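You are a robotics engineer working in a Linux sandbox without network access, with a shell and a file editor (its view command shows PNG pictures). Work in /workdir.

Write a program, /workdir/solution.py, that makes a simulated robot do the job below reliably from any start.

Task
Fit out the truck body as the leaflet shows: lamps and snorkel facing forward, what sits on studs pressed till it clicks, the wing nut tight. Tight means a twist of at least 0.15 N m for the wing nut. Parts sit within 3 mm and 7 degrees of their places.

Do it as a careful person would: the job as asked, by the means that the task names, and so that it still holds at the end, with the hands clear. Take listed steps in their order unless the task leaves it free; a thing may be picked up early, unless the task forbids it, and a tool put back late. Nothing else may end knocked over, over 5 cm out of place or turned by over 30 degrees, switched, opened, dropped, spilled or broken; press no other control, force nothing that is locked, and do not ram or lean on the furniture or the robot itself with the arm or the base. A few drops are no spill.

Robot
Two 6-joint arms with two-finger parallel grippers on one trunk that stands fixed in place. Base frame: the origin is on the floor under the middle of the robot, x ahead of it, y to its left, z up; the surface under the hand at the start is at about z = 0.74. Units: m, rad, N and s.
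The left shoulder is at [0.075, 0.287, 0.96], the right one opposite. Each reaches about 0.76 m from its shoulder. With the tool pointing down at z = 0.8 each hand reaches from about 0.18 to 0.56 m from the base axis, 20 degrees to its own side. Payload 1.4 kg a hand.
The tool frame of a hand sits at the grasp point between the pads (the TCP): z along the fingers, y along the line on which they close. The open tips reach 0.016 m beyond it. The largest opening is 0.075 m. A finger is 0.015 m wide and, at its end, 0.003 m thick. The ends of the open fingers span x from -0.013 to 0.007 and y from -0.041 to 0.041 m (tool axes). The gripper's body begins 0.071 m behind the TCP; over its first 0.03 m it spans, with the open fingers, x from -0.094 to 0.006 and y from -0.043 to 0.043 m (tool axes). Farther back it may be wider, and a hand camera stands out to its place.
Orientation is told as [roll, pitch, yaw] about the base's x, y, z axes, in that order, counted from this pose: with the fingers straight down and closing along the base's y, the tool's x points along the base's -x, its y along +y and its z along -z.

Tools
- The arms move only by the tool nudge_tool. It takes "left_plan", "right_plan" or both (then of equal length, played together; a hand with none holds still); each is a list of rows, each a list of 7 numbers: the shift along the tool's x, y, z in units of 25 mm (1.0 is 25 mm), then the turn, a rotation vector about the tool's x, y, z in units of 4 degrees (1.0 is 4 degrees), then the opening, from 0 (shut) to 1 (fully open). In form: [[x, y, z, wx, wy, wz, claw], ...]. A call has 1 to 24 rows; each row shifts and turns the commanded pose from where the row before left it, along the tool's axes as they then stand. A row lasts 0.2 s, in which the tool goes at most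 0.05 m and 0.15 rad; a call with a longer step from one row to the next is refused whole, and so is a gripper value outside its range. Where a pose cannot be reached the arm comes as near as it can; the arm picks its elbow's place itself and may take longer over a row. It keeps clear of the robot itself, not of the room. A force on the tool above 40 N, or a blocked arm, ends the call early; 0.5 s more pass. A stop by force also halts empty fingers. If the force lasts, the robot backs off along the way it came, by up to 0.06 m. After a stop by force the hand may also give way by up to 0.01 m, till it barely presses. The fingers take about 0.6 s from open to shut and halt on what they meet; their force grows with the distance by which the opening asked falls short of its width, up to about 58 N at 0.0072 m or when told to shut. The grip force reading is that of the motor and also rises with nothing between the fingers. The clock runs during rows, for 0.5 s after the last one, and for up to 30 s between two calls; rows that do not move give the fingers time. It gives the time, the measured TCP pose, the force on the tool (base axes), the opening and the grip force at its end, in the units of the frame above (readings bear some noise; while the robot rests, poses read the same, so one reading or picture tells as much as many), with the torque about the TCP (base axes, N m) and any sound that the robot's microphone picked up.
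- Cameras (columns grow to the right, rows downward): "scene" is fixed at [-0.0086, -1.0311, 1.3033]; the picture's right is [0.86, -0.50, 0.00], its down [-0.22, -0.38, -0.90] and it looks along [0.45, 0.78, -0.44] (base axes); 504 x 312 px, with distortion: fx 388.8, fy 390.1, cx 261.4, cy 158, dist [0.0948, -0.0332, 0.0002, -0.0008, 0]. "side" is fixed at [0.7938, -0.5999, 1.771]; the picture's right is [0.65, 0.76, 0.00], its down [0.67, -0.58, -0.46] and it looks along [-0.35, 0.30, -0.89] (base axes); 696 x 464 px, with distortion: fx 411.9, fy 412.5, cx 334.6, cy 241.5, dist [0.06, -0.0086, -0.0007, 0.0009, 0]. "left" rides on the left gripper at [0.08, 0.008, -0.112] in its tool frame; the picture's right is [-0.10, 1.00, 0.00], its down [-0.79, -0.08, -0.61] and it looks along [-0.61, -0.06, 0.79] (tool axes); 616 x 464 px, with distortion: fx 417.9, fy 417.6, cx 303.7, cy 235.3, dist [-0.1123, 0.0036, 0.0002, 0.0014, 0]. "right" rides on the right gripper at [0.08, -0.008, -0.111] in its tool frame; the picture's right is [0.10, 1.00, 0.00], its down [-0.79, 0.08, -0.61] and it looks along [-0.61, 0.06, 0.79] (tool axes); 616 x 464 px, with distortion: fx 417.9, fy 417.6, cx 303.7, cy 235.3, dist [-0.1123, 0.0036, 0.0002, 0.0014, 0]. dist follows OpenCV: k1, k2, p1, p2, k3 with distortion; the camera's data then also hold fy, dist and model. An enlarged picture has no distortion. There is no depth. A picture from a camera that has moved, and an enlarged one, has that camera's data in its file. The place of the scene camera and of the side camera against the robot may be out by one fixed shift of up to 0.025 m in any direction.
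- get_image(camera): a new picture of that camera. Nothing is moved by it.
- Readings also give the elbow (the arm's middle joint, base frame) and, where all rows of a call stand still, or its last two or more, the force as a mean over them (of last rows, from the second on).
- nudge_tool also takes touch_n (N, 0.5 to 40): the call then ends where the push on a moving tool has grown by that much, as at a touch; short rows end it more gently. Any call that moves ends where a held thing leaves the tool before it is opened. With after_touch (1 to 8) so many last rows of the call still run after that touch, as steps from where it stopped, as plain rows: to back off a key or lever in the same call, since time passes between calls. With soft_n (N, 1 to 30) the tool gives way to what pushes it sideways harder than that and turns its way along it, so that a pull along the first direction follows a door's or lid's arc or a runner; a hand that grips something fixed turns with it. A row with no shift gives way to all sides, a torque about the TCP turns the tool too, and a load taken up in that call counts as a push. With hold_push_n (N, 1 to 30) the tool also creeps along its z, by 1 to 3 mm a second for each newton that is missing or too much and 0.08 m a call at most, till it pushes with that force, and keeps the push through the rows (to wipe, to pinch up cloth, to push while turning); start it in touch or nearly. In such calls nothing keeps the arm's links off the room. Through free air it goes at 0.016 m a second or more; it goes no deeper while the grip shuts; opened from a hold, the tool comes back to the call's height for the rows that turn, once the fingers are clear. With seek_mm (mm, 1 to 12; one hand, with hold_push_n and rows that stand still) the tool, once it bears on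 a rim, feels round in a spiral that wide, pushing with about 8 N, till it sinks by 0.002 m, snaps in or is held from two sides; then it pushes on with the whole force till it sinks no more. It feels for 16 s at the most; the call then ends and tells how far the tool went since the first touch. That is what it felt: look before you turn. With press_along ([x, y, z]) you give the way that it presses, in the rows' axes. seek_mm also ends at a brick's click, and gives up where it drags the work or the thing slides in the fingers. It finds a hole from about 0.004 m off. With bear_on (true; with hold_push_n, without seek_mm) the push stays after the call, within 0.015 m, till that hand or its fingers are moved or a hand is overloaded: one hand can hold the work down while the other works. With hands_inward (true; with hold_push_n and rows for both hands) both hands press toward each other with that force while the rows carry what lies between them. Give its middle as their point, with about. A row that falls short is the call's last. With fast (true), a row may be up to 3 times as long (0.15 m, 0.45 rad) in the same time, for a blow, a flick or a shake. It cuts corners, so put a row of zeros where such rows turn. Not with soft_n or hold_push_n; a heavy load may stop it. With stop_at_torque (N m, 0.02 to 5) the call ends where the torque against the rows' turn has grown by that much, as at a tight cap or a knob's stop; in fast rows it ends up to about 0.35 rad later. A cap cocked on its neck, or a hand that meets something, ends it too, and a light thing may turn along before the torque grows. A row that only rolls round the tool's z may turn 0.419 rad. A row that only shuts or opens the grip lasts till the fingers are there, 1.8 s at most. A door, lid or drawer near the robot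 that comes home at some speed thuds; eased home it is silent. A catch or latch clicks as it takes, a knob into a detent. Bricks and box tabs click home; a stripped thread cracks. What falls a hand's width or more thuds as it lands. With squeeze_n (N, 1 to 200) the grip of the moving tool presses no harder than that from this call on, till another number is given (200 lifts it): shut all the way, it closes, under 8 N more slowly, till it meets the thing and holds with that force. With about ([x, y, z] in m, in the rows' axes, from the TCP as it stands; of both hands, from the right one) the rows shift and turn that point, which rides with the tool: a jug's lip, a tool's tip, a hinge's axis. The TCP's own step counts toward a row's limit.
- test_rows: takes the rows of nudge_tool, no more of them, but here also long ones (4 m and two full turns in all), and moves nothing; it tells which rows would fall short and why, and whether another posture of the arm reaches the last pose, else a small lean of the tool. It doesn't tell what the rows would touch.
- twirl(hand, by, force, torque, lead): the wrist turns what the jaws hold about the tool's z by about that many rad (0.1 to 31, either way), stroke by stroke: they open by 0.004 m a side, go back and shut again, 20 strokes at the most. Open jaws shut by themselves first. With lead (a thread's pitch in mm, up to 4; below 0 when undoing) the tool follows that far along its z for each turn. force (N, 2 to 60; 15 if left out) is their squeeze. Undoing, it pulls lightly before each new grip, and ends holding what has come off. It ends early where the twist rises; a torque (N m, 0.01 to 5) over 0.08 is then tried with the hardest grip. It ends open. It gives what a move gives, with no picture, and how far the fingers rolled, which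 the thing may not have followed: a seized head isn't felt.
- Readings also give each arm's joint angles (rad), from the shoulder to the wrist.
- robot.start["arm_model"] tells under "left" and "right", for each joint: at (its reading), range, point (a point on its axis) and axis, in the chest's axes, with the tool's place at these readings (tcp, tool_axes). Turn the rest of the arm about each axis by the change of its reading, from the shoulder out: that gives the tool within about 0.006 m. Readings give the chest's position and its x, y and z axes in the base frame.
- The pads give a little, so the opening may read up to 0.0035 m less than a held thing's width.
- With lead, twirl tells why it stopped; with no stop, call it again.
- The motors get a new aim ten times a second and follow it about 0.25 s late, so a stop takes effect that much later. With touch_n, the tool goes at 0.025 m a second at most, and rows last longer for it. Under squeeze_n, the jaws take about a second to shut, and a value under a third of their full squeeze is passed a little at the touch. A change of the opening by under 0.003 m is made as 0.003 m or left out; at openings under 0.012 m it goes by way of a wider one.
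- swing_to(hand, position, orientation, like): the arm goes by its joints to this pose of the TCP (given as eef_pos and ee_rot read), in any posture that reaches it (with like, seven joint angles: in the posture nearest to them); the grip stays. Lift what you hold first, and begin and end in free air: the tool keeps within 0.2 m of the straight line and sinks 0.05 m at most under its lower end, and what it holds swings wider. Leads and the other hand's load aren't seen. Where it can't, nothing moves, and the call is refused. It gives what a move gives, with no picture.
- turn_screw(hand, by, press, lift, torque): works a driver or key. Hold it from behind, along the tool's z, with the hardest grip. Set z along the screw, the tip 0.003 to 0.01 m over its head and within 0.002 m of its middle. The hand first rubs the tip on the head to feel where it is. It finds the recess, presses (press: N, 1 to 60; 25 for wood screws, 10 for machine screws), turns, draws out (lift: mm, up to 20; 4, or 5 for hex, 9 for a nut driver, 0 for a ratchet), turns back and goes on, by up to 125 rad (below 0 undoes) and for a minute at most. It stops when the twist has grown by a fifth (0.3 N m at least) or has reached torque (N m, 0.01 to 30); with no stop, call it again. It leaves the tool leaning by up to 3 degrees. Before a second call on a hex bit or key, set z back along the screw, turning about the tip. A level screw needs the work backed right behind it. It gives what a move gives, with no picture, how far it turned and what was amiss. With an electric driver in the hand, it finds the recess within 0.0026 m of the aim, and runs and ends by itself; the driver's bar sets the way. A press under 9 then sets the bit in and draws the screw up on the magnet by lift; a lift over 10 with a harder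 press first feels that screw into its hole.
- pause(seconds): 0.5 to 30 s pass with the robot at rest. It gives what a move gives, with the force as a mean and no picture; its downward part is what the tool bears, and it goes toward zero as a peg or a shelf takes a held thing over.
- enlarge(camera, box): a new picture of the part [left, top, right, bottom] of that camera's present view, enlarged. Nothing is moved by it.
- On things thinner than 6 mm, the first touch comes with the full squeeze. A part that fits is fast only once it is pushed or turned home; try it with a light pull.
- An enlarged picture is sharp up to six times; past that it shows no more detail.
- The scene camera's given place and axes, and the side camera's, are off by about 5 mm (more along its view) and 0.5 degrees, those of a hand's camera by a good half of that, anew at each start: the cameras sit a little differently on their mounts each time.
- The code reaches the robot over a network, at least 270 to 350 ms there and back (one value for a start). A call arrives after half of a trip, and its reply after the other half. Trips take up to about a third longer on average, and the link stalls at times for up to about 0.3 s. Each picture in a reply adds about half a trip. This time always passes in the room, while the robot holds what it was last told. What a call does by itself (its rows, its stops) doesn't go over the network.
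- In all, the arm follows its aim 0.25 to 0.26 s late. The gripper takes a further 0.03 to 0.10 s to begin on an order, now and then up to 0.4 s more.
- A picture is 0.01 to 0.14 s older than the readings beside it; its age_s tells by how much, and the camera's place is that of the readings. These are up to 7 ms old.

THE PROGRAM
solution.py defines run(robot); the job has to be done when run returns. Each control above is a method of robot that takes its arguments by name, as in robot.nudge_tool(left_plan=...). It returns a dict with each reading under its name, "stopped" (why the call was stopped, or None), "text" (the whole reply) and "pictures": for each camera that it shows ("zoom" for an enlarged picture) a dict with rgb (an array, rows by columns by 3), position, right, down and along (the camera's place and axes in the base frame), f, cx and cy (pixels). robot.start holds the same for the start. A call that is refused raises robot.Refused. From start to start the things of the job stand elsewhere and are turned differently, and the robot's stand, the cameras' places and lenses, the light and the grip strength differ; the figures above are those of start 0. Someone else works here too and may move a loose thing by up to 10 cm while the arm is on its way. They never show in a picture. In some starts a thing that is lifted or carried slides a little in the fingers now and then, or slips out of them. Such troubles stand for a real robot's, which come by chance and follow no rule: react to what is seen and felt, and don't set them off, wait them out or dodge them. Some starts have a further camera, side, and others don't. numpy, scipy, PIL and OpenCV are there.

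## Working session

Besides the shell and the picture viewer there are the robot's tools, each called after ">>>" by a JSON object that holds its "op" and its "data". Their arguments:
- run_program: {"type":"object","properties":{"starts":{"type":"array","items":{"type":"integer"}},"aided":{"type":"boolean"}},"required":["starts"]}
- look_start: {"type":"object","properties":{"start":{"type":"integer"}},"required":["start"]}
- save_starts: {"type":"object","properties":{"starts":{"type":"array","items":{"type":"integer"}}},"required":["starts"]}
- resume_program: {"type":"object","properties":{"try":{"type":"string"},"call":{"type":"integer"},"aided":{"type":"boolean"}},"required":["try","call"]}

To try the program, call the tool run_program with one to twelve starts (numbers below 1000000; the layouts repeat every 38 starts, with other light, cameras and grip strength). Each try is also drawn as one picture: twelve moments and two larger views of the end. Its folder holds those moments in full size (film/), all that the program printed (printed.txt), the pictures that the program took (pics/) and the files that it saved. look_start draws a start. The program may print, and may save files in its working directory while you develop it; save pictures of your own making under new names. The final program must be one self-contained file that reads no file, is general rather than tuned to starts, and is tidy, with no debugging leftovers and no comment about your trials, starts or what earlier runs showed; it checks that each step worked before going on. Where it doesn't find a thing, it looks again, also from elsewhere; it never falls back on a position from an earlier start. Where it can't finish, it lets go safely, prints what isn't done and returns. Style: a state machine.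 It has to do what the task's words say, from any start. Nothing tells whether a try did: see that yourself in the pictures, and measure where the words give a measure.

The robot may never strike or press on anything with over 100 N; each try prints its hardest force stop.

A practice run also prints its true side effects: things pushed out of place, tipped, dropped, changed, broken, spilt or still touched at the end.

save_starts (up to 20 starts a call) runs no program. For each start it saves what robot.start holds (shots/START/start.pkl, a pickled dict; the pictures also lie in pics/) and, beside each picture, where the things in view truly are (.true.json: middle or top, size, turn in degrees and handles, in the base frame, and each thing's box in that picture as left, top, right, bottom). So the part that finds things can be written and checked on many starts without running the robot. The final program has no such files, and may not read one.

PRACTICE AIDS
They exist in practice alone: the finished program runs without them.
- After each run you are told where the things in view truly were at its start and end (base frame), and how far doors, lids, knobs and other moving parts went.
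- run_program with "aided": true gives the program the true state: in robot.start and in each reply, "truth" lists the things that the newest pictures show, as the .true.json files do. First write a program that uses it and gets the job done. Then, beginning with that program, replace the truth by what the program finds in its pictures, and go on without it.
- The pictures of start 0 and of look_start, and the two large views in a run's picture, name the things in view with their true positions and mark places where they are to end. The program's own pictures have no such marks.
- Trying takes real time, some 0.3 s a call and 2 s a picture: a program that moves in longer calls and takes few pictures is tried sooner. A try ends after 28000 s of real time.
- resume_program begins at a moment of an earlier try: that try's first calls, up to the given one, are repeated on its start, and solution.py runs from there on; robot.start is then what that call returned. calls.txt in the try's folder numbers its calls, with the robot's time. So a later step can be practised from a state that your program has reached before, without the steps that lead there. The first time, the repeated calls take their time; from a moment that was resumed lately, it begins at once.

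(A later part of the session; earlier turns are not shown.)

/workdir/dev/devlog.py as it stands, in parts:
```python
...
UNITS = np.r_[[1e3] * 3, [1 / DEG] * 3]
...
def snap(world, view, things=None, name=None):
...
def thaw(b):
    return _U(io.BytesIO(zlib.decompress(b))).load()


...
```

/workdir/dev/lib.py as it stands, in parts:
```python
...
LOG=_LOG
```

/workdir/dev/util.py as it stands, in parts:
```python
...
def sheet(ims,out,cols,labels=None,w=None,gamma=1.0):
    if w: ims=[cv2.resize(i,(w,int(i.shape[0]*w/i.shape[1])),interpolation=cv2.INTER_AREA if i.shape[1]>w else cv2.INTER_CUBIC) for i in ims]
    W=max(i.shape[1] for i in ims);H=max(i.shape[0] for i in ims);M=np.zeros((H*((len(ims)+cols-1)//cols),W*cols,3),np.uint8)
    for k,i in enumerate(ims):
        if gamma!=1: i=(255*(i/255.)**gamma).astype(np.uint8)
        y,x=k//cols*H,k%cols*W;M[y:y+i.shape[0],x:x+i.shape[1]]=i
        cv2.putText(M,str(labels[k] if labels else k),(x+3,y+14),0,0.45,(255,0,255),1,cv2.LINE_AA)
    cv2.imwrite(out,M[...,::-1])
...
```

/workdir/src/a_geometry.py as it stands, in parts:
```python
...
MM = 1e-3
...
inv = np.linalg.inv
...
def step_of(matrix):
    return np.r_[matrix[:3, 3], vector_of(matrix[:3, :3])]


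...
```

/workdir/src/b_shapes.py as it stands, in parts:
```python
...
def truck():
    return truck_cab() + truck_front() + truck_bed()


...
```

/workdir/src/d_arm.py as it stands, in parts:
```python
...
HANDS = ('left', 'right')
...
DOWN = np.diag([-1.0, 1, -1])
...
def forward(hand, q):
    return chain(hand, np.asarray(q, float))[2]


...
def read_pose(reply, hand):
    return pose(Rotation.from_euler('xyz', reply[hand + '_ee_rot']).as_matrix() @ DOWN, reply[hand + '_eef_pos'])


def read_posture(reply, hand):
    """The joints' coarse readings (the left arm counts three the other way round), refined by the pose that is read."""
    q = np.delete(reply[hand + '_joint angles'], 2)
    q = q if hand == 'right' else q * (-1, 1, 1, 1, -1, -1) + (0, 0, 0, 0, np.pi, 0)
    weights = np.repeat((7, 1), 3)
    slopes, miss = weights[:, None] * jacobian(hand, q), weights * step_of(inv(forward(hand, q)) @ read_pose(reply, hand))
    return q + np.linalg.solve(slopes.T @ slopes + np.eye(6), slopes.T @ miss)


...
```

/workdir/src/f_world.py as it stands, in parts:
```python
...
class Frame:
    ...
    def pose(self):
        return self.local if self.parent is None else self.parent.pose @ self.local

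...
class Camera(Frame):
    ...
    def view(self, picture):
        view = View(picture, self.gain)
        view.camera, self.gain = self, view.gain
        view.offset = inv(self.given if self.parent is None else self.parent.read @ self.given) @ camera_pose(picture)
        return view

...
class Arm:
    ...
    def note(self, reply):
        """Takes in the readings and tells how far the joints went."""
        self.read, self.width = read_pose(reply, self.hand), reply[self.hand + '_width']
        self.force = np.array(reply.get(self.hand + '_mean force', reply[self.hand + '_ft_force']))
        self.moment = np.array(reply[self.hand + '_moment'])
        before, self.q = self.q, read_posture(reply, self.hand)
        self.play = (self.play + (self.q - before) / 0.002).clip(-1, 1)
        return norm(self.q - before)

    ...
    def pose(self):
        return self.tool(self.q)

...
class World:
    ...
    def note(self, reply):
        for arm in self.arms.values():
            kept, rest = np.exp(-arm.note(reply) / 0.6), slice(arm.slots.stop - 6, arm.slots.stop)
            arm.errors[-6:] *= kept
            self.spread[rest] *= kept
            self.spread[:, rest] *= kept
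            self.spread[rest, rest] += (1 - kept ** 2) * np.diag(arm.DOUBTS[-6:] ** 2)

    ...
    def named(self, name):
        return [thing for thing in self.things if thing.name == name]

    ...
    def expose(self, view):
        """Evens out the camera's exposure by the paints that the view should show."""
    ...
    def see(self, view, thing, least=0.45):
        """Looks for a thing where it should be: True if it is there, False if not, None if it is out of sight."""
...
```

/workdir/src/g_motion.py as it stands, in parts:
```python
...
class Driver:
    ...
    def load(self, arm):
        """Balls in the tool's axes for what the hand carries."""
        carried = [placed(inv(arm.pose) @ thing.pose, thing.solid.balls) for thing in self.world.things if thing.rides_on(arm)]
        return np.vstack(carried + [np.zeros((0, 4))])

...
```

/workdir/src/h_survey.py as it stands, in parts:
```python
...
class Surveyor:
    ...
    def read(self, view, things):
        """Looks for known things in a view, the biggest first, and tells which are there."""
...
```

```bash
cd /workdir; cat src/h_survey.py
```

```text
# ---------------------------------------------------------------- finding things

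# paints by which things are noticed: the kinds that show each, how high it lies (mm), and its least and most area (mm2)
SIGNS = {
    'orange': (('board',), 19, 900, 4500), 'green': (('case',), 20, 600, 4500), 'blue': (('water can',), 25, 200, 2600),
    'teal': (('cooler',), 15, 100, 2600), 'yellow': (('lamp',), 14, 70, 420), 'brass': (('nut',), 7, 50, 520),
    'red': (('fuel can', 'winch', 'extinguisher'), 20, 50, 2600), 'white': (('tyre', 'cooler'), 33, 700, 2600),
    'black': (('rack', 'tyre', 'snorkel'), 12, 400, 30000), 'steel': (('bull bar',), 20, 1000, 16000),
}
WORKSPACE = np.array([(0.14, -0.85), (0.86, 0.75)])
NEEDED = collections.Counter([name for name, _, _ in JOB] + ['truck', 'pallet'])
PALLET_Z = TABLE_Z + 12 * MM


def resting(solid, rotation, spot, height=TABLE_Z):
    """The pose in which a solid lies on a level top with its middle over a spot."""
    return pose(rotation, np.r_[spot[:2] - (rotation @ solid.middle)[:2], height - (solid.corners @ rotation[2]).min()])


def lying_spread(solid, place, position, yaw, tilt=0.3):
    return spread_about(place, carry(place, solid.middle), (position, position, 0.2), (tilt, tilt, yaw))


def coverage(view, scene, index):
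    """How much the pixels that a shape of a scene would cover speak for it: their mean, and their area."""
    shape, place = scene[index]
    corners = view.pixels(carry(place, shape.corners))
    low, high = corners.min(0).clip(0, view.size - 1), corners.max(0).clip(0, view.size - 1)
    pixels = low + (high - low) * (np.indices((36, 36)).reshape(2, -1).T + 0.5) / 36
    _, which, _, paint, _ = cast(scene, view.rays(pixels))
    own = which == index
    if not own.any():
        return 0.0, 0.0
    tones = tone(view.colours(pixels[own]))
    odds = (likeness(tones, paint[own]) + 0.03) / np.maximum(likeness(tones, 0), 0.1)
    return np.log(odds).mean(), own.mean() * (high - low).prod() * (carry(place, shape.middle)[2] / view.focus[0]) ** 2


def glints(view):
    """Where sharp streaks without colour lie, as polished tubes make them, filled in."""
    streaks = cv2.GaussianBlur(sum(view.sharpness), (0, 0), 2) > 1.0
    return cv2.dilate(streaks.astype(np.uint8), np.ones((7, 7), np.uint8)) > 0


class Surveyor:
    """Takes pictures and brings the world up to date with them."""

    def __init__(self, driver):
        self.driver, self.world, self.random = driver, driver.world, np.random.default_rng(0)

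    def read(self, view, things):
        """Looks for known things in a view, the biggest first, and tells which are there."""
        eye = inv(view.camera.pose @ view.offset)
        sizes = {}
        for thing in things:
            middle = carry(eye, thing.middle)
            size = thing.solid.radius / max(middle[2], 0.02)
            if middle[2] > -thing.solid.radius and view.holds(view.pixels(middle), -1.5 * size * view.focus[0]):
                sizes[thing] = size
        return {thing: self.world.see(view, thing) for thing in sorted(sizes, key=sizes.get, reverse=True)}

    def look(self, camera, things, around=None, radius=0.0):
        view = self.driver.picture(camera, around, radius)
        if view is None:
            return {}
        if camera.parent is not None and (around is None or radius > 0.06):
            self.world.see_grid(view)
        seen = self.read(view, things)
        snap(self.world, view, things)  # dev
        return seen

    def taken(self, view):
        """The pixels of a view that known things, the hands and the robot's stand account for."""
        eye = view.camera.pose @ view.offset
        scene = self.world.scene(eye) + [(KINDS['stand'].solid, inv(eye))]
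        if view.taken[0] != len(scene):
            coarse = np.stack(np.meshgrid(np.arange(1.5, view.size[0], 4), np.arange(1.5, view.size[1], 4)), -1)
            hits = (cast(scene, view.rays(coarse.reshape(-1, 2)))[1] >= 0).reshape(coarse.shape[:2]).astype(np.uint8)
            if view.camera.parent is not None:
                hits[view.rays(coarse)[..., 1] > 0.27] = 1
            view.taken = len(scene), cv2.dilate(cv2.resize(hits, tuple(view.size), interpolation=cv2.INTER_NEAREST), np.ones((9, 9), np.uint8))
        return view.taken[1]

    def spots(self, view, paint, height, least, most):
        """Places where a paint shows and nothing known accounts for it."""
        eye = view.camera.pose @ view.offset
        mask = glints(view) if paint == 'steel' else view.like(PAINT_INDEX[paint]) > np.maximum(0.25, view.like(0))
        mask = mask.astype(np.uint8)
        if paint != 'steel':
            mask = cv2.morphologyEx(mask, cv2.MORPH_OPEN, np.ones((3, 3), np.uint8))
        mask &= 1 - self.taken(view)
        _, _, sizes, centres = cv2.connectedComponentsWithStats(cv2.morphologyEx(mask, cv2.MORPH_CLOSE, np.ones((5, 5), np.uint8)))
        level = inv(eye) @ shift(Z * (TABLE_Z + height * MM))
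        points = on_plane(level, view.rays(centres[1:])) + Z * (TABLE_Z + height * MM)
        areas = sizes[1:, 4] * (norm(points - eye[:3, 3], axis=1) / view.focus[0] / MM) ** 2
        good = (areas > least) & (areas < most) & (points[:, :2] > WORKSPACE[0]).all(1) & (points[:, :2] < WORKSPACE[1]).all(1)
        return points[good][np.argsort(-areas[good])]

    def identify(self, view, names, spot, height=TABLE_Z):
        """The likeliest of some kinds near a spot: its name, its pose, and how good the likeness is; or None."""
        eye = view.camera.pose @ view.offset
        keep_case('identify', self.world, view, names=names, spot=spot, height=height)  # dev
        scene, trials, best = self.world.scene(eye) + [None], [], None
        blur = self.world.spread_between(None, view.camera)
        for name in names:
            kind = KINDS[name]
            step = (15 if kind.solid.radius > 0.04 else 22.5) * DEG
            for rest, yaw in [(rest, yaw) for rest in kind.rests
                              for yaw in np.arange(0, 2 * np.pi / (kind.folds if abs(rest[2, 2]) > 0.9 else 1) - 1e-6, step)]:
                middle = carry(resting(kind.solid, rest, spot, height), kind.solid.middle)
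                along_ray = spot + (spot - eye[:3, 3]) * (middle[2] - spot[2]) / (spot[2] - eye[2, 3])
                place = resting(kind.solid, rot_z(yaw) @ rest, along_ray, height)
                scene[-1] = (kind.solid, inv(eye) @ place)
                spread = lying_spread(kind.solid, place, 3 + (0.3 if name == 'bull bar' else 0.17) * kind.solid.radius / MM, 8, kind.wobble)
                guess, score = search(view, scene, len(scene) - 1, spread, effort=0.4)
                trials.append((score, name, guess))
        trials.sort(key=lambda trial: -trial[0])
        for name in names:
            kind = KINDS[name]
            for _, _, guess in [trial for trial in trials if trial[1] == name][:6]:
                scene[-1] = (kind.solid, guess)
                change = adjoint(inv(view.offset @ guess))
                spread = lying_spread(kind.solid, eye @ guess, 4, 6, kind.wobble) + change @ blur @ change.T
                guess = search(view, scene, len(scene) - 1, spread)[0]
                match = Match(view, scene, len(scene) - 1, spread, guess)
                scene[-1] = (kind.solid, match.place)
                likely, area = coverage(view, scene, len(scene) - 1)
                worth = likely * area + 0.01 * (match.quality - 0.35) * match.length
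                if match.length > 1.5 * kind.solid.radius and (best is None or worth > best[0]):
                    best = worth, name, eye @ match.place, match.quality, likely
        if best is None:
            return None
        _, name, place, quality, likely = best
        solid = KINDS[name].solid
        points = carry(inv(eye) @ place, solid.balls[:, :3])
        shown = (view.holds(view.pixels(points)) & (cast(scene[:-1], unit(points))[0] > norm(points, axis=1))).mean()
        room = clearance(placed(place, solid.balls), self.world.obstacles(), 0)
        log('  identify', view.camera.name, names, spot, name, 'q', quality, 'l', likely, 'shown', shown, 'room', room / MM, carry(place, solid.middle))  # dev
        _LOG['identify'] = name, place, quality, likely, shown, room  # dev
        if quality > (0.45 if name == 'truck' else 0.58) and likely > 0 and shown > (0.3 if name == 'truck' else 0.7) and room > -0.003:
            return name, place

    def enter(self, view, name, place, height=TABLE_Z):
        """Adds a thing that a view shows to the world."""
        kind = KINDS[name]
        rest = max(kind.rests, key=lambda rest: rest[2] @ place[2, :3])
        turn = place[:3, :3] @ rest.T
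        place = resting(kind.solid, rot_z(np.arctan2(turn[1, 0] - turn[0, 1], turn[0, 0] + turn[1, 1])) @ rest, carry(place, kind.solid.middle), height)
        thing = Thing(self.world, name, place, lying_spread(kind.solid, place, 2, 2, kind.wobble) if name != 'truck' else lying_spread(kind.solid, place, 30, 3, 0.03))
        self.world.see(view, thing, 0.3)
        return thing

    def find_truck(self, view):
        for spot in self.spots(view, 'tan', 85, 12000, 200000)[:2]:
            found = self.identify(view, ('truck',), spot)
            if found:
                return self.enter(view, *found)

    def find_leaflet(self, view):
        """The leaflet stands behind the truck; it is known by its dense print on white."""
        light = view.tones[..., 0]
        busy = cv2.blur(np.abs(light - cv2.blur(light, (3, 3))), (7, 7)) > 0.012
        paper = cv2.dilate(((light > PAINT_TONES[0, 0] + 0.1) & (np.abs(view.tones[..., 1:]).max(-1) < 0.05)).astype(np.uint8), np.ones((7, 7)))
        printed = (busy * paper).astype(np.float32)
        across, up = np.mgrid[-1.2:1.21:0.1, -0.14:1.15:0.08].reshape(2, -1)
        points, inside = MM * np.c_[149 * up, 212 * across, 260 * up], (np.abs(across) < 1.01) & (up > 0) & (up < 1)
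        eye, random = view.camera.pose @ view.offset, np.random.default_rng(0)
        open_to_view = 1 - self.taken(view).astype(np.float32)
        trials, scale = np.c_[self.world.named('truck')[0].middle[None, :2] + (0.22, 0), 0], np.array([0.08, 0.12, 0.12])
        for _ in range(7):
            trials = (trials[:, None] + scale * random.normal(size=(len(trials), 1500 // len(trials), 3))).reshape(-1, 3)
            places = poses(turns(2, trials[:, 2]), np.c_[trials[:, :2], np.full(len(trials), TABLE_Z)])
            pixels = view.pixels(placed(inv(eye) @ places, np.c_[points, 0 * up])[..., :3]).astype(np.float32)
            votes = cv2.remap((printed - 0.45) * open_to_view, pixels, None, cv2.INTER_NEAREST)
            scores = votes @ np.where(inside, 1, -0.6) / inside.sum() - 0.1 * trials[:, 2] ** 2
            trials, scale = trials[np.argsort(-scores)[:15]], 0.6 * scale
        log('  leaflet', trials[0], scores.max())  # dev
        if scores.max() > 0.15:
            place = places[scores.argmax()]
            return Thing(self.world, 'leaflet', place, lying_spread(KINDS['leaflet'].solid, place, 8, 2, 0.03))

    def missing(self):
        return [name for name, count in NEEDED.items() if len(self.world.named(name)) < count]

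    def discover(self, view):
        """Looks closely at each spot in a view that may be a missing thing."""
        if 'truck' in self.missing() and not self.find_truck(view):
            return
        for paint, (names, *limits) in SIGNS.items():
            tried = []
            while set(names) & set(self.missing()) and len(tried) < 5:
                spots = [spot for spot in self.spots(view, paint, *limits) if all(norm(spot - old) > 0.012 for old in tried)]
                if not spots:
                    break
                tried.append(spots[0])
                wanted = [name for name in names if name in self.missing()]
                close = self.driver.picture(view.camera, spots[0], 0.015 + 1.3 * max(KINDS[name].solid.radius for name in wanted))
                height = PALLET_Z if paint == 'orange' else TABLE_Z
                found = self.identify(close, names, spots[0], height)
                if found and found[0] in wanted:
                    self.enter(close, *found, height)
                snap(self.world, close)  # dev
        boards = self.world.named('board')
        if 'pallet' in self.missing() and len(boards) == 2:
            place = pose(boards[0].pose[:3, :3], np.r_[(boards[0].middle + boards[1].middle)[:2] / 2, TABLE_Z])
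            self.world.see(view, Thing(self.world, 'pallet', place, lying_spread(KINDS['pallet'].solid, place, 4, 2, 0.03)))

    def sights(self, arm, postures, points):
        """For each posture, how well the hand's camera would show each of some points, 0 to 1."""
        camera = self.world.cameras[arm.hand]
        eyes = arm.tool(postures) @ camera.local
        local = (points - eyes[:, None, :3, 3]) @ eyes[:, :3, :3]
        pixels, distance = camera.pixels(local), norm(local, axis=-1)
        shown = (local[..., 2] > 0.05) & ((pixels > 45) & (pixels < camera.size - 45)).all(-1)
        hand = [(PALM, inv(camera.local))] + [(shape, inv(camera.local) @ shift(side * Y * (arm.width / 2 - 0.004))) for shape, side in zip(FINGERS, SIDES)]
        shown[shown] = (cast(hand, unit(local[shown]))[1] < 0) & (cast(hand, unit(local[shown]) + 0.07 * Y)[1] < 0)
        rows, columns = np.nonzero(shown)
        rising = unit(eyes[rows, :3, 3] - points[columns])
        ray = points[columns, None] + rising[:, None] * np.arange(0.012, 0.25, 0.025)[:, None]
        big = [(thing.solid, thing.pose) for thing in self.world.things if thing.name in ('truck', 'leaflet')]
        shown[rows, columns] = (clearance(np.concatenate([ray, 0 * ray[..., :1]], -1), big, 0, 0.005) > 0.004) & (rising[:, 2] > 0.5)
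        return shown * np.clip(0.45 / distance, 0, 1)

    def vantage(self, arm, points, weights):
        """A posture high over the table from which the hand's camera shows the most of some points, and how well it does."""
        swivel, out, height, lean, roll = self.random.uniform((-1.3, 0.12, 0.96, -0.6, -1.5), (1.3, 0.55, 1.12, 0.35, 1.5), (260, 5)).T
        spots = SHOULDERS[arm.hand] * (1, 1, 0) + np.c_[out * np.cos(swivel), out * np.sin(swivel), height]
        postures, margins = arm.posture(poses(turns(2, swivel) @ turns(1, lean) @ DOWN @ turns(2, roll), spots))
        postures = postures[(margins > 0.08) & (np.abs(spots[:, 1]) < 0.7) & (spots[:, 1] * SHOULDERS[arm.hand][1] > -0.02)]
        postures = postures[self.driver.room(arm, postures, hand_balls(OPEN), self.world.obstacles(arm), False) > 0.039]
        sights = self.sights(arm, postures, points)
        best = (sights @ weights / (3 + norm(postures - arm.q, axis=1))).argmax()
        return postures[best], sights[best]

    def scan(self, points, weights, most):
        """Takes the hands' cameras round to show some points till nothing is missing."""
        for _ in range(most):
            if not self.missing() or weights.max() < 0.1:
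                return
            options = [(arm, *self.vantage(arm, points, weights)) for arm in self.world.arms.values() if arm.held is None]
            arm, posture, sight = max(options, key=lambda option: option[2] @ weights)
            log('scan', arm.hand, posture, sight @ weights, weights.sum(), self.missing())  # dev
            weights = weights * (1 - 0.85 * sight)
            try:
                self.driver.travel(arm, posture)
            except Trouble as trouble:
                log('  trouble', trouble)  # dev
                continue
            self.take_in(self.driver.picture(self.world.cameras[arm.hand]))
            if 'truck' in self.missing() or not self.world.named('leaflet'):
                self.overview()

    def take_in(self, view):
        if view.camera.parent is not None:
            self.world.see_grid(view)
        self.read(view, self.world.things)
        self.discover(view)
        snap(self.world, view)  # dev

    def overview(self):
        """Looks for the truck and the leaflet with the fixed cameras."""
        for camera in self.world.cameras.values():
            if camera.parent is None:
                view = self.driver.picture(camera)
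                if self.world.named('truck'):
                    self.world.see(view, self.world.named('truck')[0])
                if (self.world.named('truck') or self.find_truck(view)) and not self.world.named('leaflet'):
                    self.find_leaflet(view)
                snap(self.world, view)  # dev

    def survey(self):
        self.overview()
        for hand in HANDS:
            view = self.driver.picture(self.world.cameras[hand])
            self.world.see_fingers(view)
            self.take_in(view)
        cells = np.mgrid[0.19:0.8:0.05, -0.75:0.6:0.05, TABLE_Z + 0.01:1:1].reshape(3, -1).T
        self.scan(cells, np.exp(-0.5 * (((cells[:, :2] - (0.38, -0.1)) / (0.25, 0.5)) ** 2).sum(1)), 24)
```

```bash
cd /workdir; cat dev/devlog.py dev/e12.py dev/e6.py dev/lib.py dev/t7.py build.py dev/chk.py dev/sh.py
```

```text
# ---- development aids
import pickle, time
UNITS = np.r_[[1e3] * 3, [1 / DEG] * 3]
_LOG = {'file': None, 'trace': [], 't': 0.0, 'calls': 0}


def log(*items):
    def fmt(v):
        if isinstance(v, (float, np.floating)): return f'{v:.2f}'
        if isinstance(v, np.ndarray): return '[' + ' '.join(f'{x:.2f}' if abs(x) < 100 and x != round(x) else f'{x:.0f}' for x in v.ravel()) + ']'
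        return str(v)
    if _LOG['file'] is None: _LOG['file'] = open('log.txt', 'w', buffering=1)
    print(f"{_LOG['t']:6.1f}", *map(fmt, items), file=_LOG['file'])


def trace(driver, control, arguments):
    r = driver.reply; _LOG['t'] = r['time_s']
    _LOG['trace'].append({'control': control, 't': r['time_s'], 'hand': arguments.get('hand') or ('left' if 'left_plan' in arguments else 'right'),
                          **{h: (a.q.copy(), a.aim.copy(), a.learnt.copy(), a.force.copy(), a.width) for h, a in driver.world.arms.items()}})
    known = ('time_s', 'left', 'right', 'chest', 'stops so far')
    extra = [l for l in r['text'].split('\n') if not l.startswith(known)]
    if extra or r['stopped']: log('  !!', control, r['stopped'], extra)


def snap(world, view, things=None, name=None):
    if not _LOG.get('snap', True): return
    scene = world.scene(view.camera.pose @ view.offset)
    im = (255 * (view.rgb.clip(0, 255) / 255) ** .7).astype(np.uint8)
    for k, t in enumerate(world.things):
        if things is None or t in things:
            for u in Outline(view, scene, k, 300).pixels: im[int(round(u[1])), int(round(u[0]))] = (255, 0, 255) if t.parent in world.arms.values() else (0, 255, 0)
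    if name is None:
        _LOG['calls'] += 1; name = f"v{_LOG['calls']:03d}_{int(_LOG['t'])}_{view.camera.name}.jpg"; log('   ->', name)
    if name: cv2.imwrite(name, im[..., ::-1], [1, 92])
    return im


import io, zlib, base64, os


class _P(pickle.Pickler):
    def persistent_id(self, o):
        if isinstance(o, type) and globals().get(o.__name__) is o: return ('class', o.__name__)
        if isinstance(o, Kind): return ('kind', next(n for n, k in KINDS.items() if k is o))
        if isinstance(o, Solid): return ('solid', next(n for n, k in KINDS.items() if k.__dict__.get('solid') is o))


class _U(pickle.Unpickler):
    def persistent_load(self, p):
        return globals()[p[1]] if p[0] == 'class' else KINDS[p[1]] if p[0] == 'kind' else KINDS[p[1]].solid


def _rebuild(cls):


def freeze(o):
    f = io.BytesIO(); _P(f, 4).dump(o); return zlib.compress(f.getvalue(), 1)


def thaw(b):
    return _U(io.BytesIO(zlib.decompress(b))).load()


def keep_case(tag, world, view=None, **info):
    if not _LOG.get('cases', True): return
    _LOG['case'] = _LOG.get('case', 0) + 1
    v = view and (view.camera.name, {**view.picture, 'rgb': cv2.imencode('.jpg', np.ascontiguousarray(view.picture['rgb']), [1, 97])[1]})
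    open(f"c{_LOG['case']:03d}_{tag}.z", 'wb').write(freeze((world, v, info)))
    log('   case', _LOG['case'])


def load_case(path):
    world, v, info = thaw(open(path, 'rb').read())
    view = v and world.cameras[v[0]].view({**v[1], 'rgb': cv2.imdecode(v[1]['rgb'], 1)})
    return world, view, info


class Counted:
    """The robot, with its calls counted."""
    def __init__(self, robot): self.robot, self.start, self.Refused, self.count = robot, robot.start, robot.Refused, 0
    def __getattr__(self, name):
        def call(**arguments):
            self.count += 1; r = getattr(self.robot, name)(**arguments); _LOG['t'] = r.get('time_s', _LOG['t']); return r
        return call


def checkpoint(driver, tag, extra=None):
    n = getattr(driver.robot, 'count', 0)
    open(f'k{n:04d}_{tag.replace(" ", "")}.z', 'wb').write(freeze((driver.world, n, extra))); log('== checkpoint', n, tag)


def begin(robot):
    robot = Counted(robot); extra = None
    if 'RESUME' in globals():
        world, robot.count, extra = thaw(base64.b64decode(RESUME))
    else: world = World(robot.start)
    for a in world.arms.values(): a.__dict__.setdefault('learnt', np.zeros((2, 6)))
    driver = Driver(robot, world); surveyor = Surveyor(driver)
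    return world, driver, surveyor, extra


def guarded(function, world):
    import traceback
    t0 = time.process_time()
    try: function()
    except Exception: print(traceback.format_exc()[-700:]); log(traceback.format_exc())
    print('t', _LOG['t'], 'cpu', round(time.process_time() - t0), 'pics', _LOG['calls'])
    pickle.dump([(t.name, t.pose) for t in world.things], open('world.pkl', 'wb')); pickle.dump(_LOG['trace'], open('trace.pkl', 'wb'))
def land(H, arm, base, seat, force):
    D = H.driver; thing = arm.held
    gap = (inv(base.pose @ seat) @ thing.pose)[2, 3] - thing.kind.entry * MM
    point = H.pegs(thing).mean(0); e = np.eye(6)[1]
    points, axes, _ = chain(arm.hand, arm.q); way = np.cross(axes[1], point - points[1])
    start = arm.q + arm.leads(arm.q, e)
    touch = start + e * max(gap, 0) / -way[2]
    push = D.offsets(arm, -force * Z, point)
    D.play(arm, [start, touch] + [touch + s * push for s in (.25, .5, .75, 1, 1)])


def run(robot):
    W, D, S, extra = begin(robot); H = Handler(S); rng = np.random.default_rng(0)
    def go():
        seat, hand = extra; arm = W.arms[hand]; thing = arm.held; base = W.named('truck')[0]
        state = lambda tag: log('  ' + tag, step_of(inv(base.pose @ seat) @ thing.pose) * UNITS, 'F', arm.force, arm.width / MM)
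        D.glide(arm, H.goal(arm, base, seat, 0.02)); H.study(arm, thing, base, False)
        for k in range(12):
            offset = rng.normal(0, 0.0007, 3) * (1, 1, 0) * (k > 1)
            point = H.pegs(thing).mean(0); points, axes, _ = chain(arm.hand, arm.q); way = np.cross(axes[1], point - points[1]); way /= way[2]
            for n in range(2):
                goal = shift(offset + 0.0035 * way) @ H.goal(arm, base, seat, 0.0055)
                if n == 0: D.glide(arm, goal, free=False)
                weights = np.eye(3) - np.outer(way, Z) + 0.15 * np.outer(Z, Z)
                D.settle(arm, goal, yardstick(arm.pose, H.pegs(thing), weights), 0.4 * MM, 8)
                H.study(arm, thing, base, False); state('hover')
            rel = inv(base.pose @ seat); p = carry(rel, H.pegs(thing)); w = rel[:3, :3] @ way
            log('  expect', (p - np.outer(p[:, 2] - 0.0055, w))[:, :2] / MM - thing.kind.pegs)
            land(H, arm, base, seat, 4); state('landed'); H.study(arm, thing, base, False); state('seen')
            D.glide(arm, shift(0.008 * Z) @ arm.pose, free=False); state('lifted')
    guarded(go, W)
def trial(H, P, thing, base, at, forces=(5, 10, 15, 20, 25, 30)):
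    W, D = H.world, H.driver
    seats = shift(np.multiply(at, MM)) @ thing.kind.twins
    arm, grasp, k, cost = P.direct(thing, base.pose @ seats); seat = seats[k]; entry = thing.kind.entry * MM
    if not np.isfinite(cost): log('no direct', thing.name); return
    H.pick(arm, thing, grasp)
    H.go(arm, H.goal(arm, base, seat, entry + 0.02))
    H.watch(arm, W.things); H.study(arm, thing, base, True)
    D.glide(arm, H.goal(arm, base, seat, entry + 0.003))
    H.align(arm, base, seat, entry + 0.002)
    checkpoint(D, thing.name + 'aligned', (seat, arm.hand))
    state = lambda tag: log('  ' + tag, step_of(inv(base.pose @ seat) @ thing.pose) * UNITS, 'F', arm.force, arm.width / MM)
    for h in np.arange(entry, -0.001, -0.002 if entry < 0.01 else -0.004):
        D.settle(arm, H.goal(arm, base, seat, h), H.pegs(thing), 0.4 * MM, 0.5, tries=2); state(f'down {h / MM:.0f}')
    H.study(arm, thing, base, True); state('seen')
    if thing.kind.clicks:
        rest = arm.aim
        for f in forces:
            D.play(arm, [rest + D.offsets(arm, -f * Z, H.pegs(thing).mean(0))] * 4); state(f'push {f}')
            if 'click' in D.reply['text']: break
        H.study(arm, thing, base, False); state('seen')
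        D.play(arm, np.linspace(arm.aim, rest, 4)); state('eased')
    H.release(arm, base); thing.done = True
    H.study(arm, thing, base, True); state('left')
    checkpoint(D, thing.name + 'done')


def run(robot):
    W, D, S, extra = begin(robot); H = Handler(S); P = Planner(W)
    def go():
        if not W.things: S.survey(); checkpoint(D, 'survey')
        truck = W.named('truck')[0]
        trial(H, P, W.named('cooler')[0], truck, JOB[13][2])
        trial(H, P, W.named('water can')[0], truck, JOB[11][2])
        trial(H, P, W.named('extinguisher')[0], truck, JOB[14][2])
        trial(H, P, W.named('rack')[0], truck, JOB[0][2])
    guarded(go, W)
import glob,sys,pickle,types,time
sys.path.insert(0,'/workdir/dev')
def source(upto='z'):
    return ''.join(open(f).read() for f in sorted(glob.glob('/workdir/src/*.py')) if f.split('/')[-1][0]<=upto)
for _f in sorted(glob.glob('/workdir/src/*.py')): exec(compile(open(_f).read(),_f,'exec'))
exec(open('/workdir/dev/devlog.py').read())
from util import *
np.set_printoptions(precision=2,suppress=True,linewidth=200)
def overlay(view,scene,idx=None,s=1,gamma=.7):
    im=(255*(view.rgb.clip(0,255)/255)**gamma).astype(np.uint8)
    if s!=1: im=cv2.resize(im,None,fx=s,fy=s,interpolation=cv2.INTER_CUBIC)
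    for k in (range(len(scene)) if idx is None else idx):
        o=Outline(view,scene,k,most=500)
        for u in (o.pixels+.5)*s-.5: im[int(round(u[1])),int(round(u[0]))]=(0,255,0) if k%2==0 else (255,0,255)
    return im
LOG=_LOG
from lib import *
import os;os.chdir('/workdir/tmp')
def world_of(d):
    W=load_case(sorted(glob.glob('/workdir/'+d+'/c*.z'))[-1])[0]
    P=pickle.load(open('/workdir/'+d+'/world.pkl','rb'))
    for n,p in P[len(W.things):]: Thing(W,n,p,spread_of(1,1))
    return W
if __name__=='__main__':
  for n,k in KINDS.items():
    if k.pinches: t0=time.time();print(n,len(k.grasps),k.sweeps.shape,round(time.time()-t0,1),end='; ')
  for d in sys.argv[1:]:
    W=world_of(d);P=Planner(W);tr=W.named('truck')[0];print('\n',d)
    for n,b,at in JOB:
        c=[t for t in W.named(n) if not t.done]
        if not c: continue
        t=c[0];base=W.named(b)[0];t0=time.time();places=base.pose@shift(np.multiply(at,MM))@t.kind.twins
        arm,g,k,cost=P.direct(t,places)
        print(f'{n} {arm.hand} {cost:.1f} lean {lean(t.pose@g.tool)/DEG:.0f}/{lean(places[k]@g.tool)/DEG:.0f} {time.time()-t0:.1f}s',end=' | ')
        t.done=True;t.local=places[k]
"""python build.py [harness.py] [checkpoint.z]: dev build;  python build.py final : stripped build"""
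import sys,glob,base64
text=''.join(open(f).read() for f in sorted(glob.glob('/workdir/src/*.py')))
if sys.argv[1:]==['final']: text=''.join(l for l in text.splitlines(True) if not l.rstrip().endswith('# dev'))
else:
    text+=open('/workdir/dev/devlog.py').read()+''.join('\n\n'+open('/workdir/dev/'+f).read() for f in sys.argv[1:] if f.endswith('.py'))
    text+=''.join('\nRESUME = %r\n'%base64.b64encode(open(f,'rb').read()) for f in sys.argv[1:] if f.endswith('.z'))
compile(text,'solution.py','exec');open('/workdir/solution.py','w').write(text);print(len(text.splitlines()),'lines')
"""chk.py run-folder... : compare world.pkl with the layout's truth"""
from lib import *
sys.path.insert(0,'/workdir')
from layouts import truth
NM={'truck body':'truck','fuel can':'fuel can','water can':'water can','model extinguisher':'extinguisher','spare tyre':'tyre','roof rack':'rack','spot lamp':'lamp','recovery board':'board','cargo case':'case','snorkel':'snorkel','winch':'winch','bull bar':'bull bar'}
for d in sys.argv[1:]:
    i=int(d.rstrip('/').split('start')[-1])%38;W=pickle.load(open(d+'/world.pkl','rb'));out=[]
    for t in truth(i):
        n=NM[t['name']];c=[(carry(p,KINDS[n].solid.middle)-t['centre'],p) for m,p in W if m==n]
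        if not c: out.append(n+' NONE');continue
        e,p=min(c,key=lambda c:norm(c[0]));ax=1 if abs(p[2,0])>.7 else 0
        yaw=np.arctan2(p[1,ax],p[0,ax])/DEG-90*ax;f=360/KINDS[n].folds
        out.append(f"{n[:5]} {e[0]*1e3:.0f},{e[1]*1e3:.0f},{(yaw-t['yaw']+f/2)%f-f/2:.0f}")
    print(d,' | '.join(out))
"""sh.py folder first last [cols] [w]: sheet of snaps"""
import sys,glob;sys.path.insert(0,'/workdir/dev')
from util import *
d=sys.argv[1];fs=sorted(glob.glob(d+'/v*.jpg'));num=lambda f:int(f.split('/')[-1][1:].split('_')[0])
want=[]
for p in sys.argv[2].split(','):
    a,_,b=p.partition('-');want+=range(int(a),int(b or a)+1)
fs=[f for k in want for f in fs if num(f)==k]
sheet([cv2.imread(f)[...,::-1] for f in fs],'/workdir/tmp/a.png',int(sys.argv[3]) if sys.argv[3:] else 5,[f.split('/')[-1][1:-4] for f in fs],w=int(sys.argv[4]) if sys.argv[4:] else 380)
```

```bash
cd /workdir; ls runs/028_start14 | tr '\n' ' '; echo; ls runs/028_start14/pics | tr '\n' ' ' | head -c 600; echo; grep -v "trim\|settled" runs/028_start14/log.txt | head -60 | cut -c1-170; cat dev/util.py
```

```text
calls.txt film film.png log.txt pics printed.txt solution.py trace.pkl v001_325_left.jpg v002_341_left.jpg v003_348_left.jpg v004_351_left.jpg v005_359_left.jpg v006_359_left.jpg v007_363_left.jpg v008_379_left.jpg v009_393_left.jpg v010_396_left.jpg v011_407_left.jpg v012_418_left.jpg v013_421_left.jpg v014_432_left.jpg v015_439_left.jpg v016_442_left.jpg v017_452_left.jpg v018_459_left.jpg v019_462_left.jpg v020_473_left.jpg v021_475_left.jpg v022_478_left.jpg v023_492_left.jpg v024_503_left.jpg v025_506_left.jpg v026_517_left.jpg v027_517_left.jpg v028_520_left.jpg v029_538_left.jpg v030_547_left.jpg v031_550_left.jpg v032_562_left.jpg v033_564_left.jpg v034_567_left.jpg v035_571_left.jpg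 v036_575_left.jpg v037_578_left.jpg world.pkl 
168_zoom.json 168_zoom.png 179_zoom.json 179_zoom.png 184_zoom.json 184_zoom.png 186_zoom.json 186_zoom.png 192_zoom.json 192_zoom.png 193_zoom.json 193_zoom.png 195_zoom.json 195_zoom.png 206_zoom.json 206_zoom.png 215_zoom.json 215_zoom.png 218_zoom.json 218_zoom.png 225_zoom.json 225_zoom.png 233_zoom.json 233_zoom.png 235_zoom.json 235_zoom.png 242_zoom.json 242_zoom.png 247_zoom.json 247_zoom.png 250_zoom.json 250_zoom.png 256_zoom.json 256_zoom.png 261_zoom.json 261_zoom.png 263_zoom.json 263_zoom.png 271_zoom.json 271_zoom.png 273_zoom.json 273_zoom.png 275_zoom.json 275_zoom.png 285_zo
 325.7    see left truck wide 0.69 268.36 3.23 [-0.59 0.85 0.85 0.21 0.09 -0.10]
 325.7    see left cooler  0.79 242.60 0.90 [0.04 0.14 -0.00 -0.03 -0.06 -0.02]
 325.7    -> v001_325_left.jpg
 341.6    see left truck wide 0.67 292.77 3.20 [0.73 -0.73 -0.17 -0.17 -0.16 -0.16]
 341.6    see left cooler  0.78 224.70 0.67 [0.05 -0.07 -0.11 -0.08 -0.04 -0.02]
 341.6    -> v002_341_left.jpg
 341.6   hover [1.68 0.77 6.57 -0.39 0.04 -1.73] F [4.40 -5.20 0.70] 50.00
 348.9    see left truck wide 0.70 288.58 0.55 [0.06 -0.31 -0.33 -0.03 -0.01 -0.05]
 348.9    see left cooler  0.75 245.56 1.06 [0.03 0.13 -0.09 -0.03 -0.01 -0.05]
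 348.9    -> v003_348_left.jpg
 348.9   hover [-0.35 -0.47 8.31 -0.54 0.46 -1.30] F [-0.70 0.30 0] 50.00
 348.9   expect [0.52 -0.05 -0.06 0.00]
 351.8   landed [1.21 0.64 1.35 -0.22 0.00 -1.31] F [1.10 -0.40 6.80] 50.00
 351.8    see left truck wide 0.66 301.30 4.37 [-0.00 -0.81 -0.73 -0.16 -0.01 -0.08]
 351.8    see left cooler  0.77 223.66 0.68 [0.04 -0.08 -0.08 0.01 -0.00 -0.05]
 351.8    -> v004_351_left.jpg
 351.8   seen [1.15 0.19 1.92 -0.35 0.01 -1.25] F [1.10 -0.40 6.80] 50.00
 354.5   lifted [2.14 0.93 6.49 -0.13 -0.22 -1.24] F [-4.40 4.50 -1.60] 50.00
 359.6    see left truck wide 0.70 287.07 3.37 [0.42 0.22 1.36 0.11 -0.01 -0.00]
 359.6    see left cooler  0.76 224.82 0.57 [-0.09 -0.10 0.02 -0.02 0.03 -0.01]
 359.6    -> v005_359_left.jpg
 359.6   hover [-0.54 -0.34 8.50 0.25 0.01 -0.57] F [-0.50 0.80 0.40] 50.00
 359.6    see left truck  0.71 285.53 0.20 [-0.03 0.06 0.08 0.03 0.01 0.02]
 359.6    see left cooler  0.76 224.41 0.50 [-0.08 -0.09 0.03 -0.02 0.02 -0.01]
 359.6    -> v006_359_left.jpg
 359.6   hover [-0.57 -0.35 8.45 0.26 0.01 -0.58] F [-0.50 0.80 0.40] 50.00
 359.6   expect [0.24 0.18 -0.08 0.16]
 363.3   landed [1.08 0.77 1.16 0.64 -0.53 -0.61] F [-0.20 0.70 4.20] 50.00
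 363.3    see left truck wide 0.67 289.69 7.67 [0.25 -0.86 -0.89 -0.06 0.05 -0.08]
 363.3    see left cooler  0.75 238.25 0.60 [-0.02 0.11 0.02 -0.03 0.02 -0.00]
 363.3    -> v007_363_left.jpg
 363.3   seen [1.24 0.22 1.77 0.57 -0.47 -0.54] F [-0.20 0.70 4.20] 50.00
 366.0   lifted [2.21 0.10 4.16 0.66 -0.60 -0.43] F [-0.10 -0.80 -0.60] 50.00
 379.8    see left truck wide 0.66 298.44 23.01 [0.75 4.25 0.63 0.05 -0.26 0.20]
 379.8    see left cooler  0.80 224.00 0.66 [-0.04 -0.09 0.08 -0.03 0.01 -0.08]
 379.8    -> v008_379_left.jpg
 379.8   hover [0.45 1.42 9.73 -0.36 0.65 -0.11] F [3.60 -3.50 -0.20] 50.00
 393.5    see left truck wide 0.65 298.72 2.47 [0.54 0.09 1.16 -0.07 -0.21 0.07]
 393.5    see left cooler  0.77 227.15 5.08 [0.04 0.30 -0.15 -0.04 0.04 0.11]
 393.5    -> v009_393_left.jpg
 393.5   hover [-1.19 -2.68 8.64 -1.52 1.05 -0.13] F [3.70 -3.70 1.30] 50.00
 393.5   expect [-0.54 -2.19 -0.43 -2.05]
 396.5   landed [-0.58 -2.19 5.68 -1.33 0.82 -0.17] F [-1.40 0.20 7.30] 50.00
 396.5    see left truck  0.51 301.85 19.51 [0.57 0.67 -0.86 0.13 -0.06 0.10]
 396.5    see left cooler  0.78 226.10 2.42 [0.02 0.21 -0.05 -0.07 -0.01 0.04]
 396.5    -> v010_396_left.jpg
 396.5   seen [-0.18 -1.92 6.39 -1.27 0.79 -0.24] F [-1.40 0.20 7.30] 50.00
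 399.2   lifted [-0.10 -1.90 14.83 -1.15 0.66 -0.23] F [1.20 -2.30 0.20] 50.00
 407.5    see left truck wide 0.66 283.40 2.38 [1.27 0.23 0.70 0.06 -0.13 0.07]
 407.5    see left cooler  0.76 250.07 0.52 [-0.00 0.10 0.04 -0.02 -0.01 -0.01]
 407.5    -> v011_407_left.jpg
 407.5   hover [-0.21 0.23 10.15 -0.51 -0.06 -1.44] F [2.20 -1.80 0.80] 50.00
 418.2    see left truck wide 0.63 282.92 1.79 [0.14 -0.31 0.39 -0.12 -0.13 -0.06]
 418.2    see left cooler  0.78 225.99 3.03 [-0.00 0.24 0.05 -0.06 -0.02 -0.01]
 418.2    -> v012_418_left.jpg
 418.2   hover [-0.65 0.60 7.68 -0.27 -0.17 -1.51] F [1 -1.50 -0.20] 50.00
 418.2   expect [0.16 0.94 -0.56 0.97]
 421.2   landed [-0.05 1.09 5.38 -0.11 -0.37 -1.55] F [-4.10 5.20 6.70] 50.00
 421.2    see left truck  0.50 282.02 21.90 [0.35 1.00 -0.84 0.17 -0.04 0.08]
 421.2    see left cooler  0.77 223.61 3.15 [-0.04 -0.27 0.00 -0.00 -0.02 -0.09]
import numpy as np,cv2
def sheet(ims,out,cols,labels=None,w=None,gamma=1.0):
    if w: ims=[cv2.resize(i,(w,int(i.shape[0]*w/i.shape[1])),interpolation=cv2.INTER_AREA if i.shape[1]>w else cv2.INTER_CUBIC) for i in ims]
    W=max(i.shape[1] for i in ims);H=max(i.shape[0] for i in ims);M=np.zeros((H*((len(ims)+cols-1)//cols),W*cols,3),np.uint8)
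    for k,i in enumerate(ims):
        if gamma!=1: i=(255*(i/255.)**gamma).astype(np.uint8)
        y,x=k//cols*H,k%cols*W;M[y:y+i.shape[0],x:x+i.shape[1]]=i
        cv2.putText(M,str(labels[k] if labels else k),(x+3,y+14),0,0.45,(255,0,255),1,cv2.LINE_AA)
    cv2.imwrite(out,M[...,::-1])
def plot(series,xl,yl,title='',size=(330,260),lines=False):
    W,H=size;im=np.full((H,W,3),255,np.uint8);cols=[(200,0,0),(0,0,220),(0,150,0),(220,130,0),(150,0,150),(0,160,160),(90,90,90),(0,0,0)]
    P=lambda x,y:(int((x-xl[0])/(xl[1]-xl[0])*W),int(H-(y-yl[0])/(yl[1]-yl[0])*H))
    for ax,l in enumerate((xl,yl)):
        st=10**np.floor(np.log10((l[1]-l[0])/2));st*=2 if (l[1]-l[0])/st>12 else 1
        for t in np.arange(np.ceil(l[0]/st),l[1]/st)*st:
            a,b=(P(t,yl[0]),P(t,yl[1])) if ax==0 else (P(xl[0],t),P(xl[1],t));cv2.line(im,a,b,(150,)*3 if abs(t)<1e-9 else (228,)*3,1);cv2.putText(im,f'{t:g}',(a[0]+1,a[1]-2),0,.3,(0,0,0),1)
    for k,(x,y) in enumerate(series):
        pts=[P(a,b) for a,b in zip(x,y) if np.isfinite(a+b)]
        for p in pts: cv2.circle(im,p,2 if not lines else 1,cols[k%8],-1)
        if lines: cv2.polylines(im,[np.array(pts)],False,cols[k%8],1,cv2.LINE_AA)
    cv2.putText(im,title,(40,14),0,.42,(0,0,0),1,cv2.LINE_AA);return im
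```

```bash
cd /workdir; cat runs/028_start14/pics/168_zoom.json | head -c 600; echo; cat > dev/t9.py <<'EOF'
from lib import *
import os,json;os.chdir('/workdir/tmp')
R='/workdir/runs/028_start14/'
W,n,extra=thaw(open('/workdir/runs/018_start14/k0133_cooleraligned.z','rb').read())
seat,hand=extra;arm=W.arms[hand];tr=pickle.load(open(R+'trace.pkl','rb'))
pics=sorted(glob.glob(R+'pics/*_zoom.png'));ts=[int(f.split('_')[-2]) for f in sorted(glob.glob(R+'v*.jpg'))]
def reply(e):
    r={}
    for h in HANDS:
        q=e[h][0];T=forward(h,q);qq=q if h=='right' else (q-(0,0,0,0,np.pi,0))*(-1,1,1,1,-1,-1)
        r.update({h+'_eef_pos':T[:3,3],h+'_ee_rot':Rotation.from_matrix(T[:3,:3]@DOWN).as_euler('xyz'),h+'_joint angles':np.insert(qq,2,0),h+'_width':e[h][4],h+'_ft_force':e[h][3],h+'_moment':np.zeros(3)})
    return r
k=0;truck=W.named('truck')[0];ims=[];LOG['file']=open('/dev/stdout','w') if sys.argv[1:] else open('/dev/null','w')
for f,t in zip(pics,ts):
    while k<len(tr) and int(tr[k]['t'])<=t: W.note(reply(tr[k]));k+=1
    p=json.load(open(f[:-3]+'json'));p['rgb']=cv2.imread(f)[...,::-1]
    v=W.cameras[hand].view(p);W.expose(v)
    a=W.see(v,truck);b=W.see(v,arm.held)
    print(t,round(getattr(v,'factor',0),2),a,b,step_of(inv(truck.pose@seat)@arm.held.pose)*UNITS, (forward(hand,arm.q)[2,3]/MM).round(1))
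    ims.append(snap(W,v,None,''))
sheet([ims[i] for i in (1,3,7,9,12,20)],'a.png',3,w=616)
EOF
rm -f tmp/a.png; export OMP_NUM_THREADS=1; cd dev; time python t9.py
```

```text
{"position": [0.3989, -0.0148, 0.9199], "right": [0.9992, 0.0081, 0.0384], "down": [-0.0322, -0.3903, 0.9201], "along": [0.0225, -0.9206, -0.3898], "f": 728.5, "cx": 314.2, "cy": 349.6, "age_s": 0.044}
325 1.07 True True [ 1.05  4.41 17.89  0.15 -0.25 -0.2 ] 861.8
341 1.06 True True [ 1.46  0.81  6.53 -0.41  0.19 -1.72] 850.9
348 1.1 True True [-0.54 -0.45  8.26 -0.57  0.66 -1.26] 852.2
351 1.07 True True [ 0.89  0.26  1.85 -0.33  0.22 -1.27] 844.0
359 1.13 True True [-0.76 -0.37  8.4   0.23  0.19 -0.52] 852.5
359 1.15 True True [-0.78 -0.38  8.36  0.24  0.2  -0.51] 852.5
363 1.19 True True [ 0.97  0.21  1.7   0.54 -0.27 -0.48] 844.2
379 1.05 True True [-0.3  -1.68  9.34 -0.45  0.93  0.16] 853.5
393 1.08 True True [-1.72 -6.14  8.43 -1.57  1.38  0.27] 852.6
396 1.1 False True [-1.1  -5.62  5.44 -1.39  1.15  0.23] 849.3
407 1.08 True True [-1.85 -2.81  9.43 -0.62  0.42 -0.97] 853.5
418 1.07 True True [-2.09 -2.67  7.07 -0.36  0.34 -1.05] 851.4
421 1.11 False True [-1.56 -2.05  4.77 -0.2   0.13 -1.11] 848.6
432 1.12 True True [-1.34 -2.06  6.84 -0.08  0.43  0.31] 851.4
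439 1.18 True True [-2.09 -0.99  7.11  0.08  0.82 -0.32] 851.2
442 1.14 False True [-1.68 -0.66  4.97  0.16  0.64 -0.39] 848.8
452 1.1 True True [-2.35 -2.38  6.73 -0.22  0.9   0.51] 851.2
459 1.08 True True [-3.3  -3.42  8.34 -0.68  1.41  0.62] 852.7
462 1.03 True True [-2.71 -3.09  6.54 -0.56  1.19  0.65] 848.8
473 1.16 True True [-3.02 -3.2   8.85 -0.23  1.33  1.65] 853.1
475 1.17 True True [-2.87 -4.07  8.88 -0.48  1.32  1.16] 852.9
478 1.18 True True [-2.42 -3.62  6.75 -0.35  1.13  1.15] 848.6
492 1.08 True True [-3.15 -4.35  8.57 -0.96  1.45 -0.8 ] 852.8
503 1.14 True True [-4.   -3.8   7.25 -0.41  1.76  0.81] 851.4
506 1.23 True True [-4.   -3.77  6.81 -0.43  1.75  0.79] 848.8
517 1.08 True True [-3.76 -3.59  6.96 -0.46  1.25 -0.12] 851.2
517 1.09 True True [-3.76 -3.63  6.93 -0.46  1.25 -0.11] 851.2
520 1.13 False True [-3.52 -3.38  4.8  -0.37  1.13 -0.18] 848.6
538 1.21 True True [ 0.53 -0.75  1.97 -0.19  0.69  0.76] 846.8
547 1.13 True True [-2.96 -2.07  6.95 -0.65  1.86  0.66] 851.3
550 1.1 True True [-2.83 -2.3   7.08 -0.66  1.87  0.66] 849.2
562 1.18 True True [-2.47 -1.82  7.   -0.43  1.82  0.9 ] 851.0
564 1.12 True True [-2.19 -2.93  7.16 -0.71  1.81  0.44] 851.4
567 1.17 True True [-2.25 -2.52  6.9  -0.67  1.78  0.43] 848.6
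571 1.05 True True [-2.42 -4.41  8.79 -0.5   1.32  1.16] 852.9
575 1.14 True True [-2.1  -2.71  6.81 -0.43  1.29  0.27] 851.3
578 1.05 False True [-1.65 -2.26  4.24 -0.3   1.15  0.18] 848.6
real	0m14.651s
user	0m14.282s
sys	0m0.232s
```

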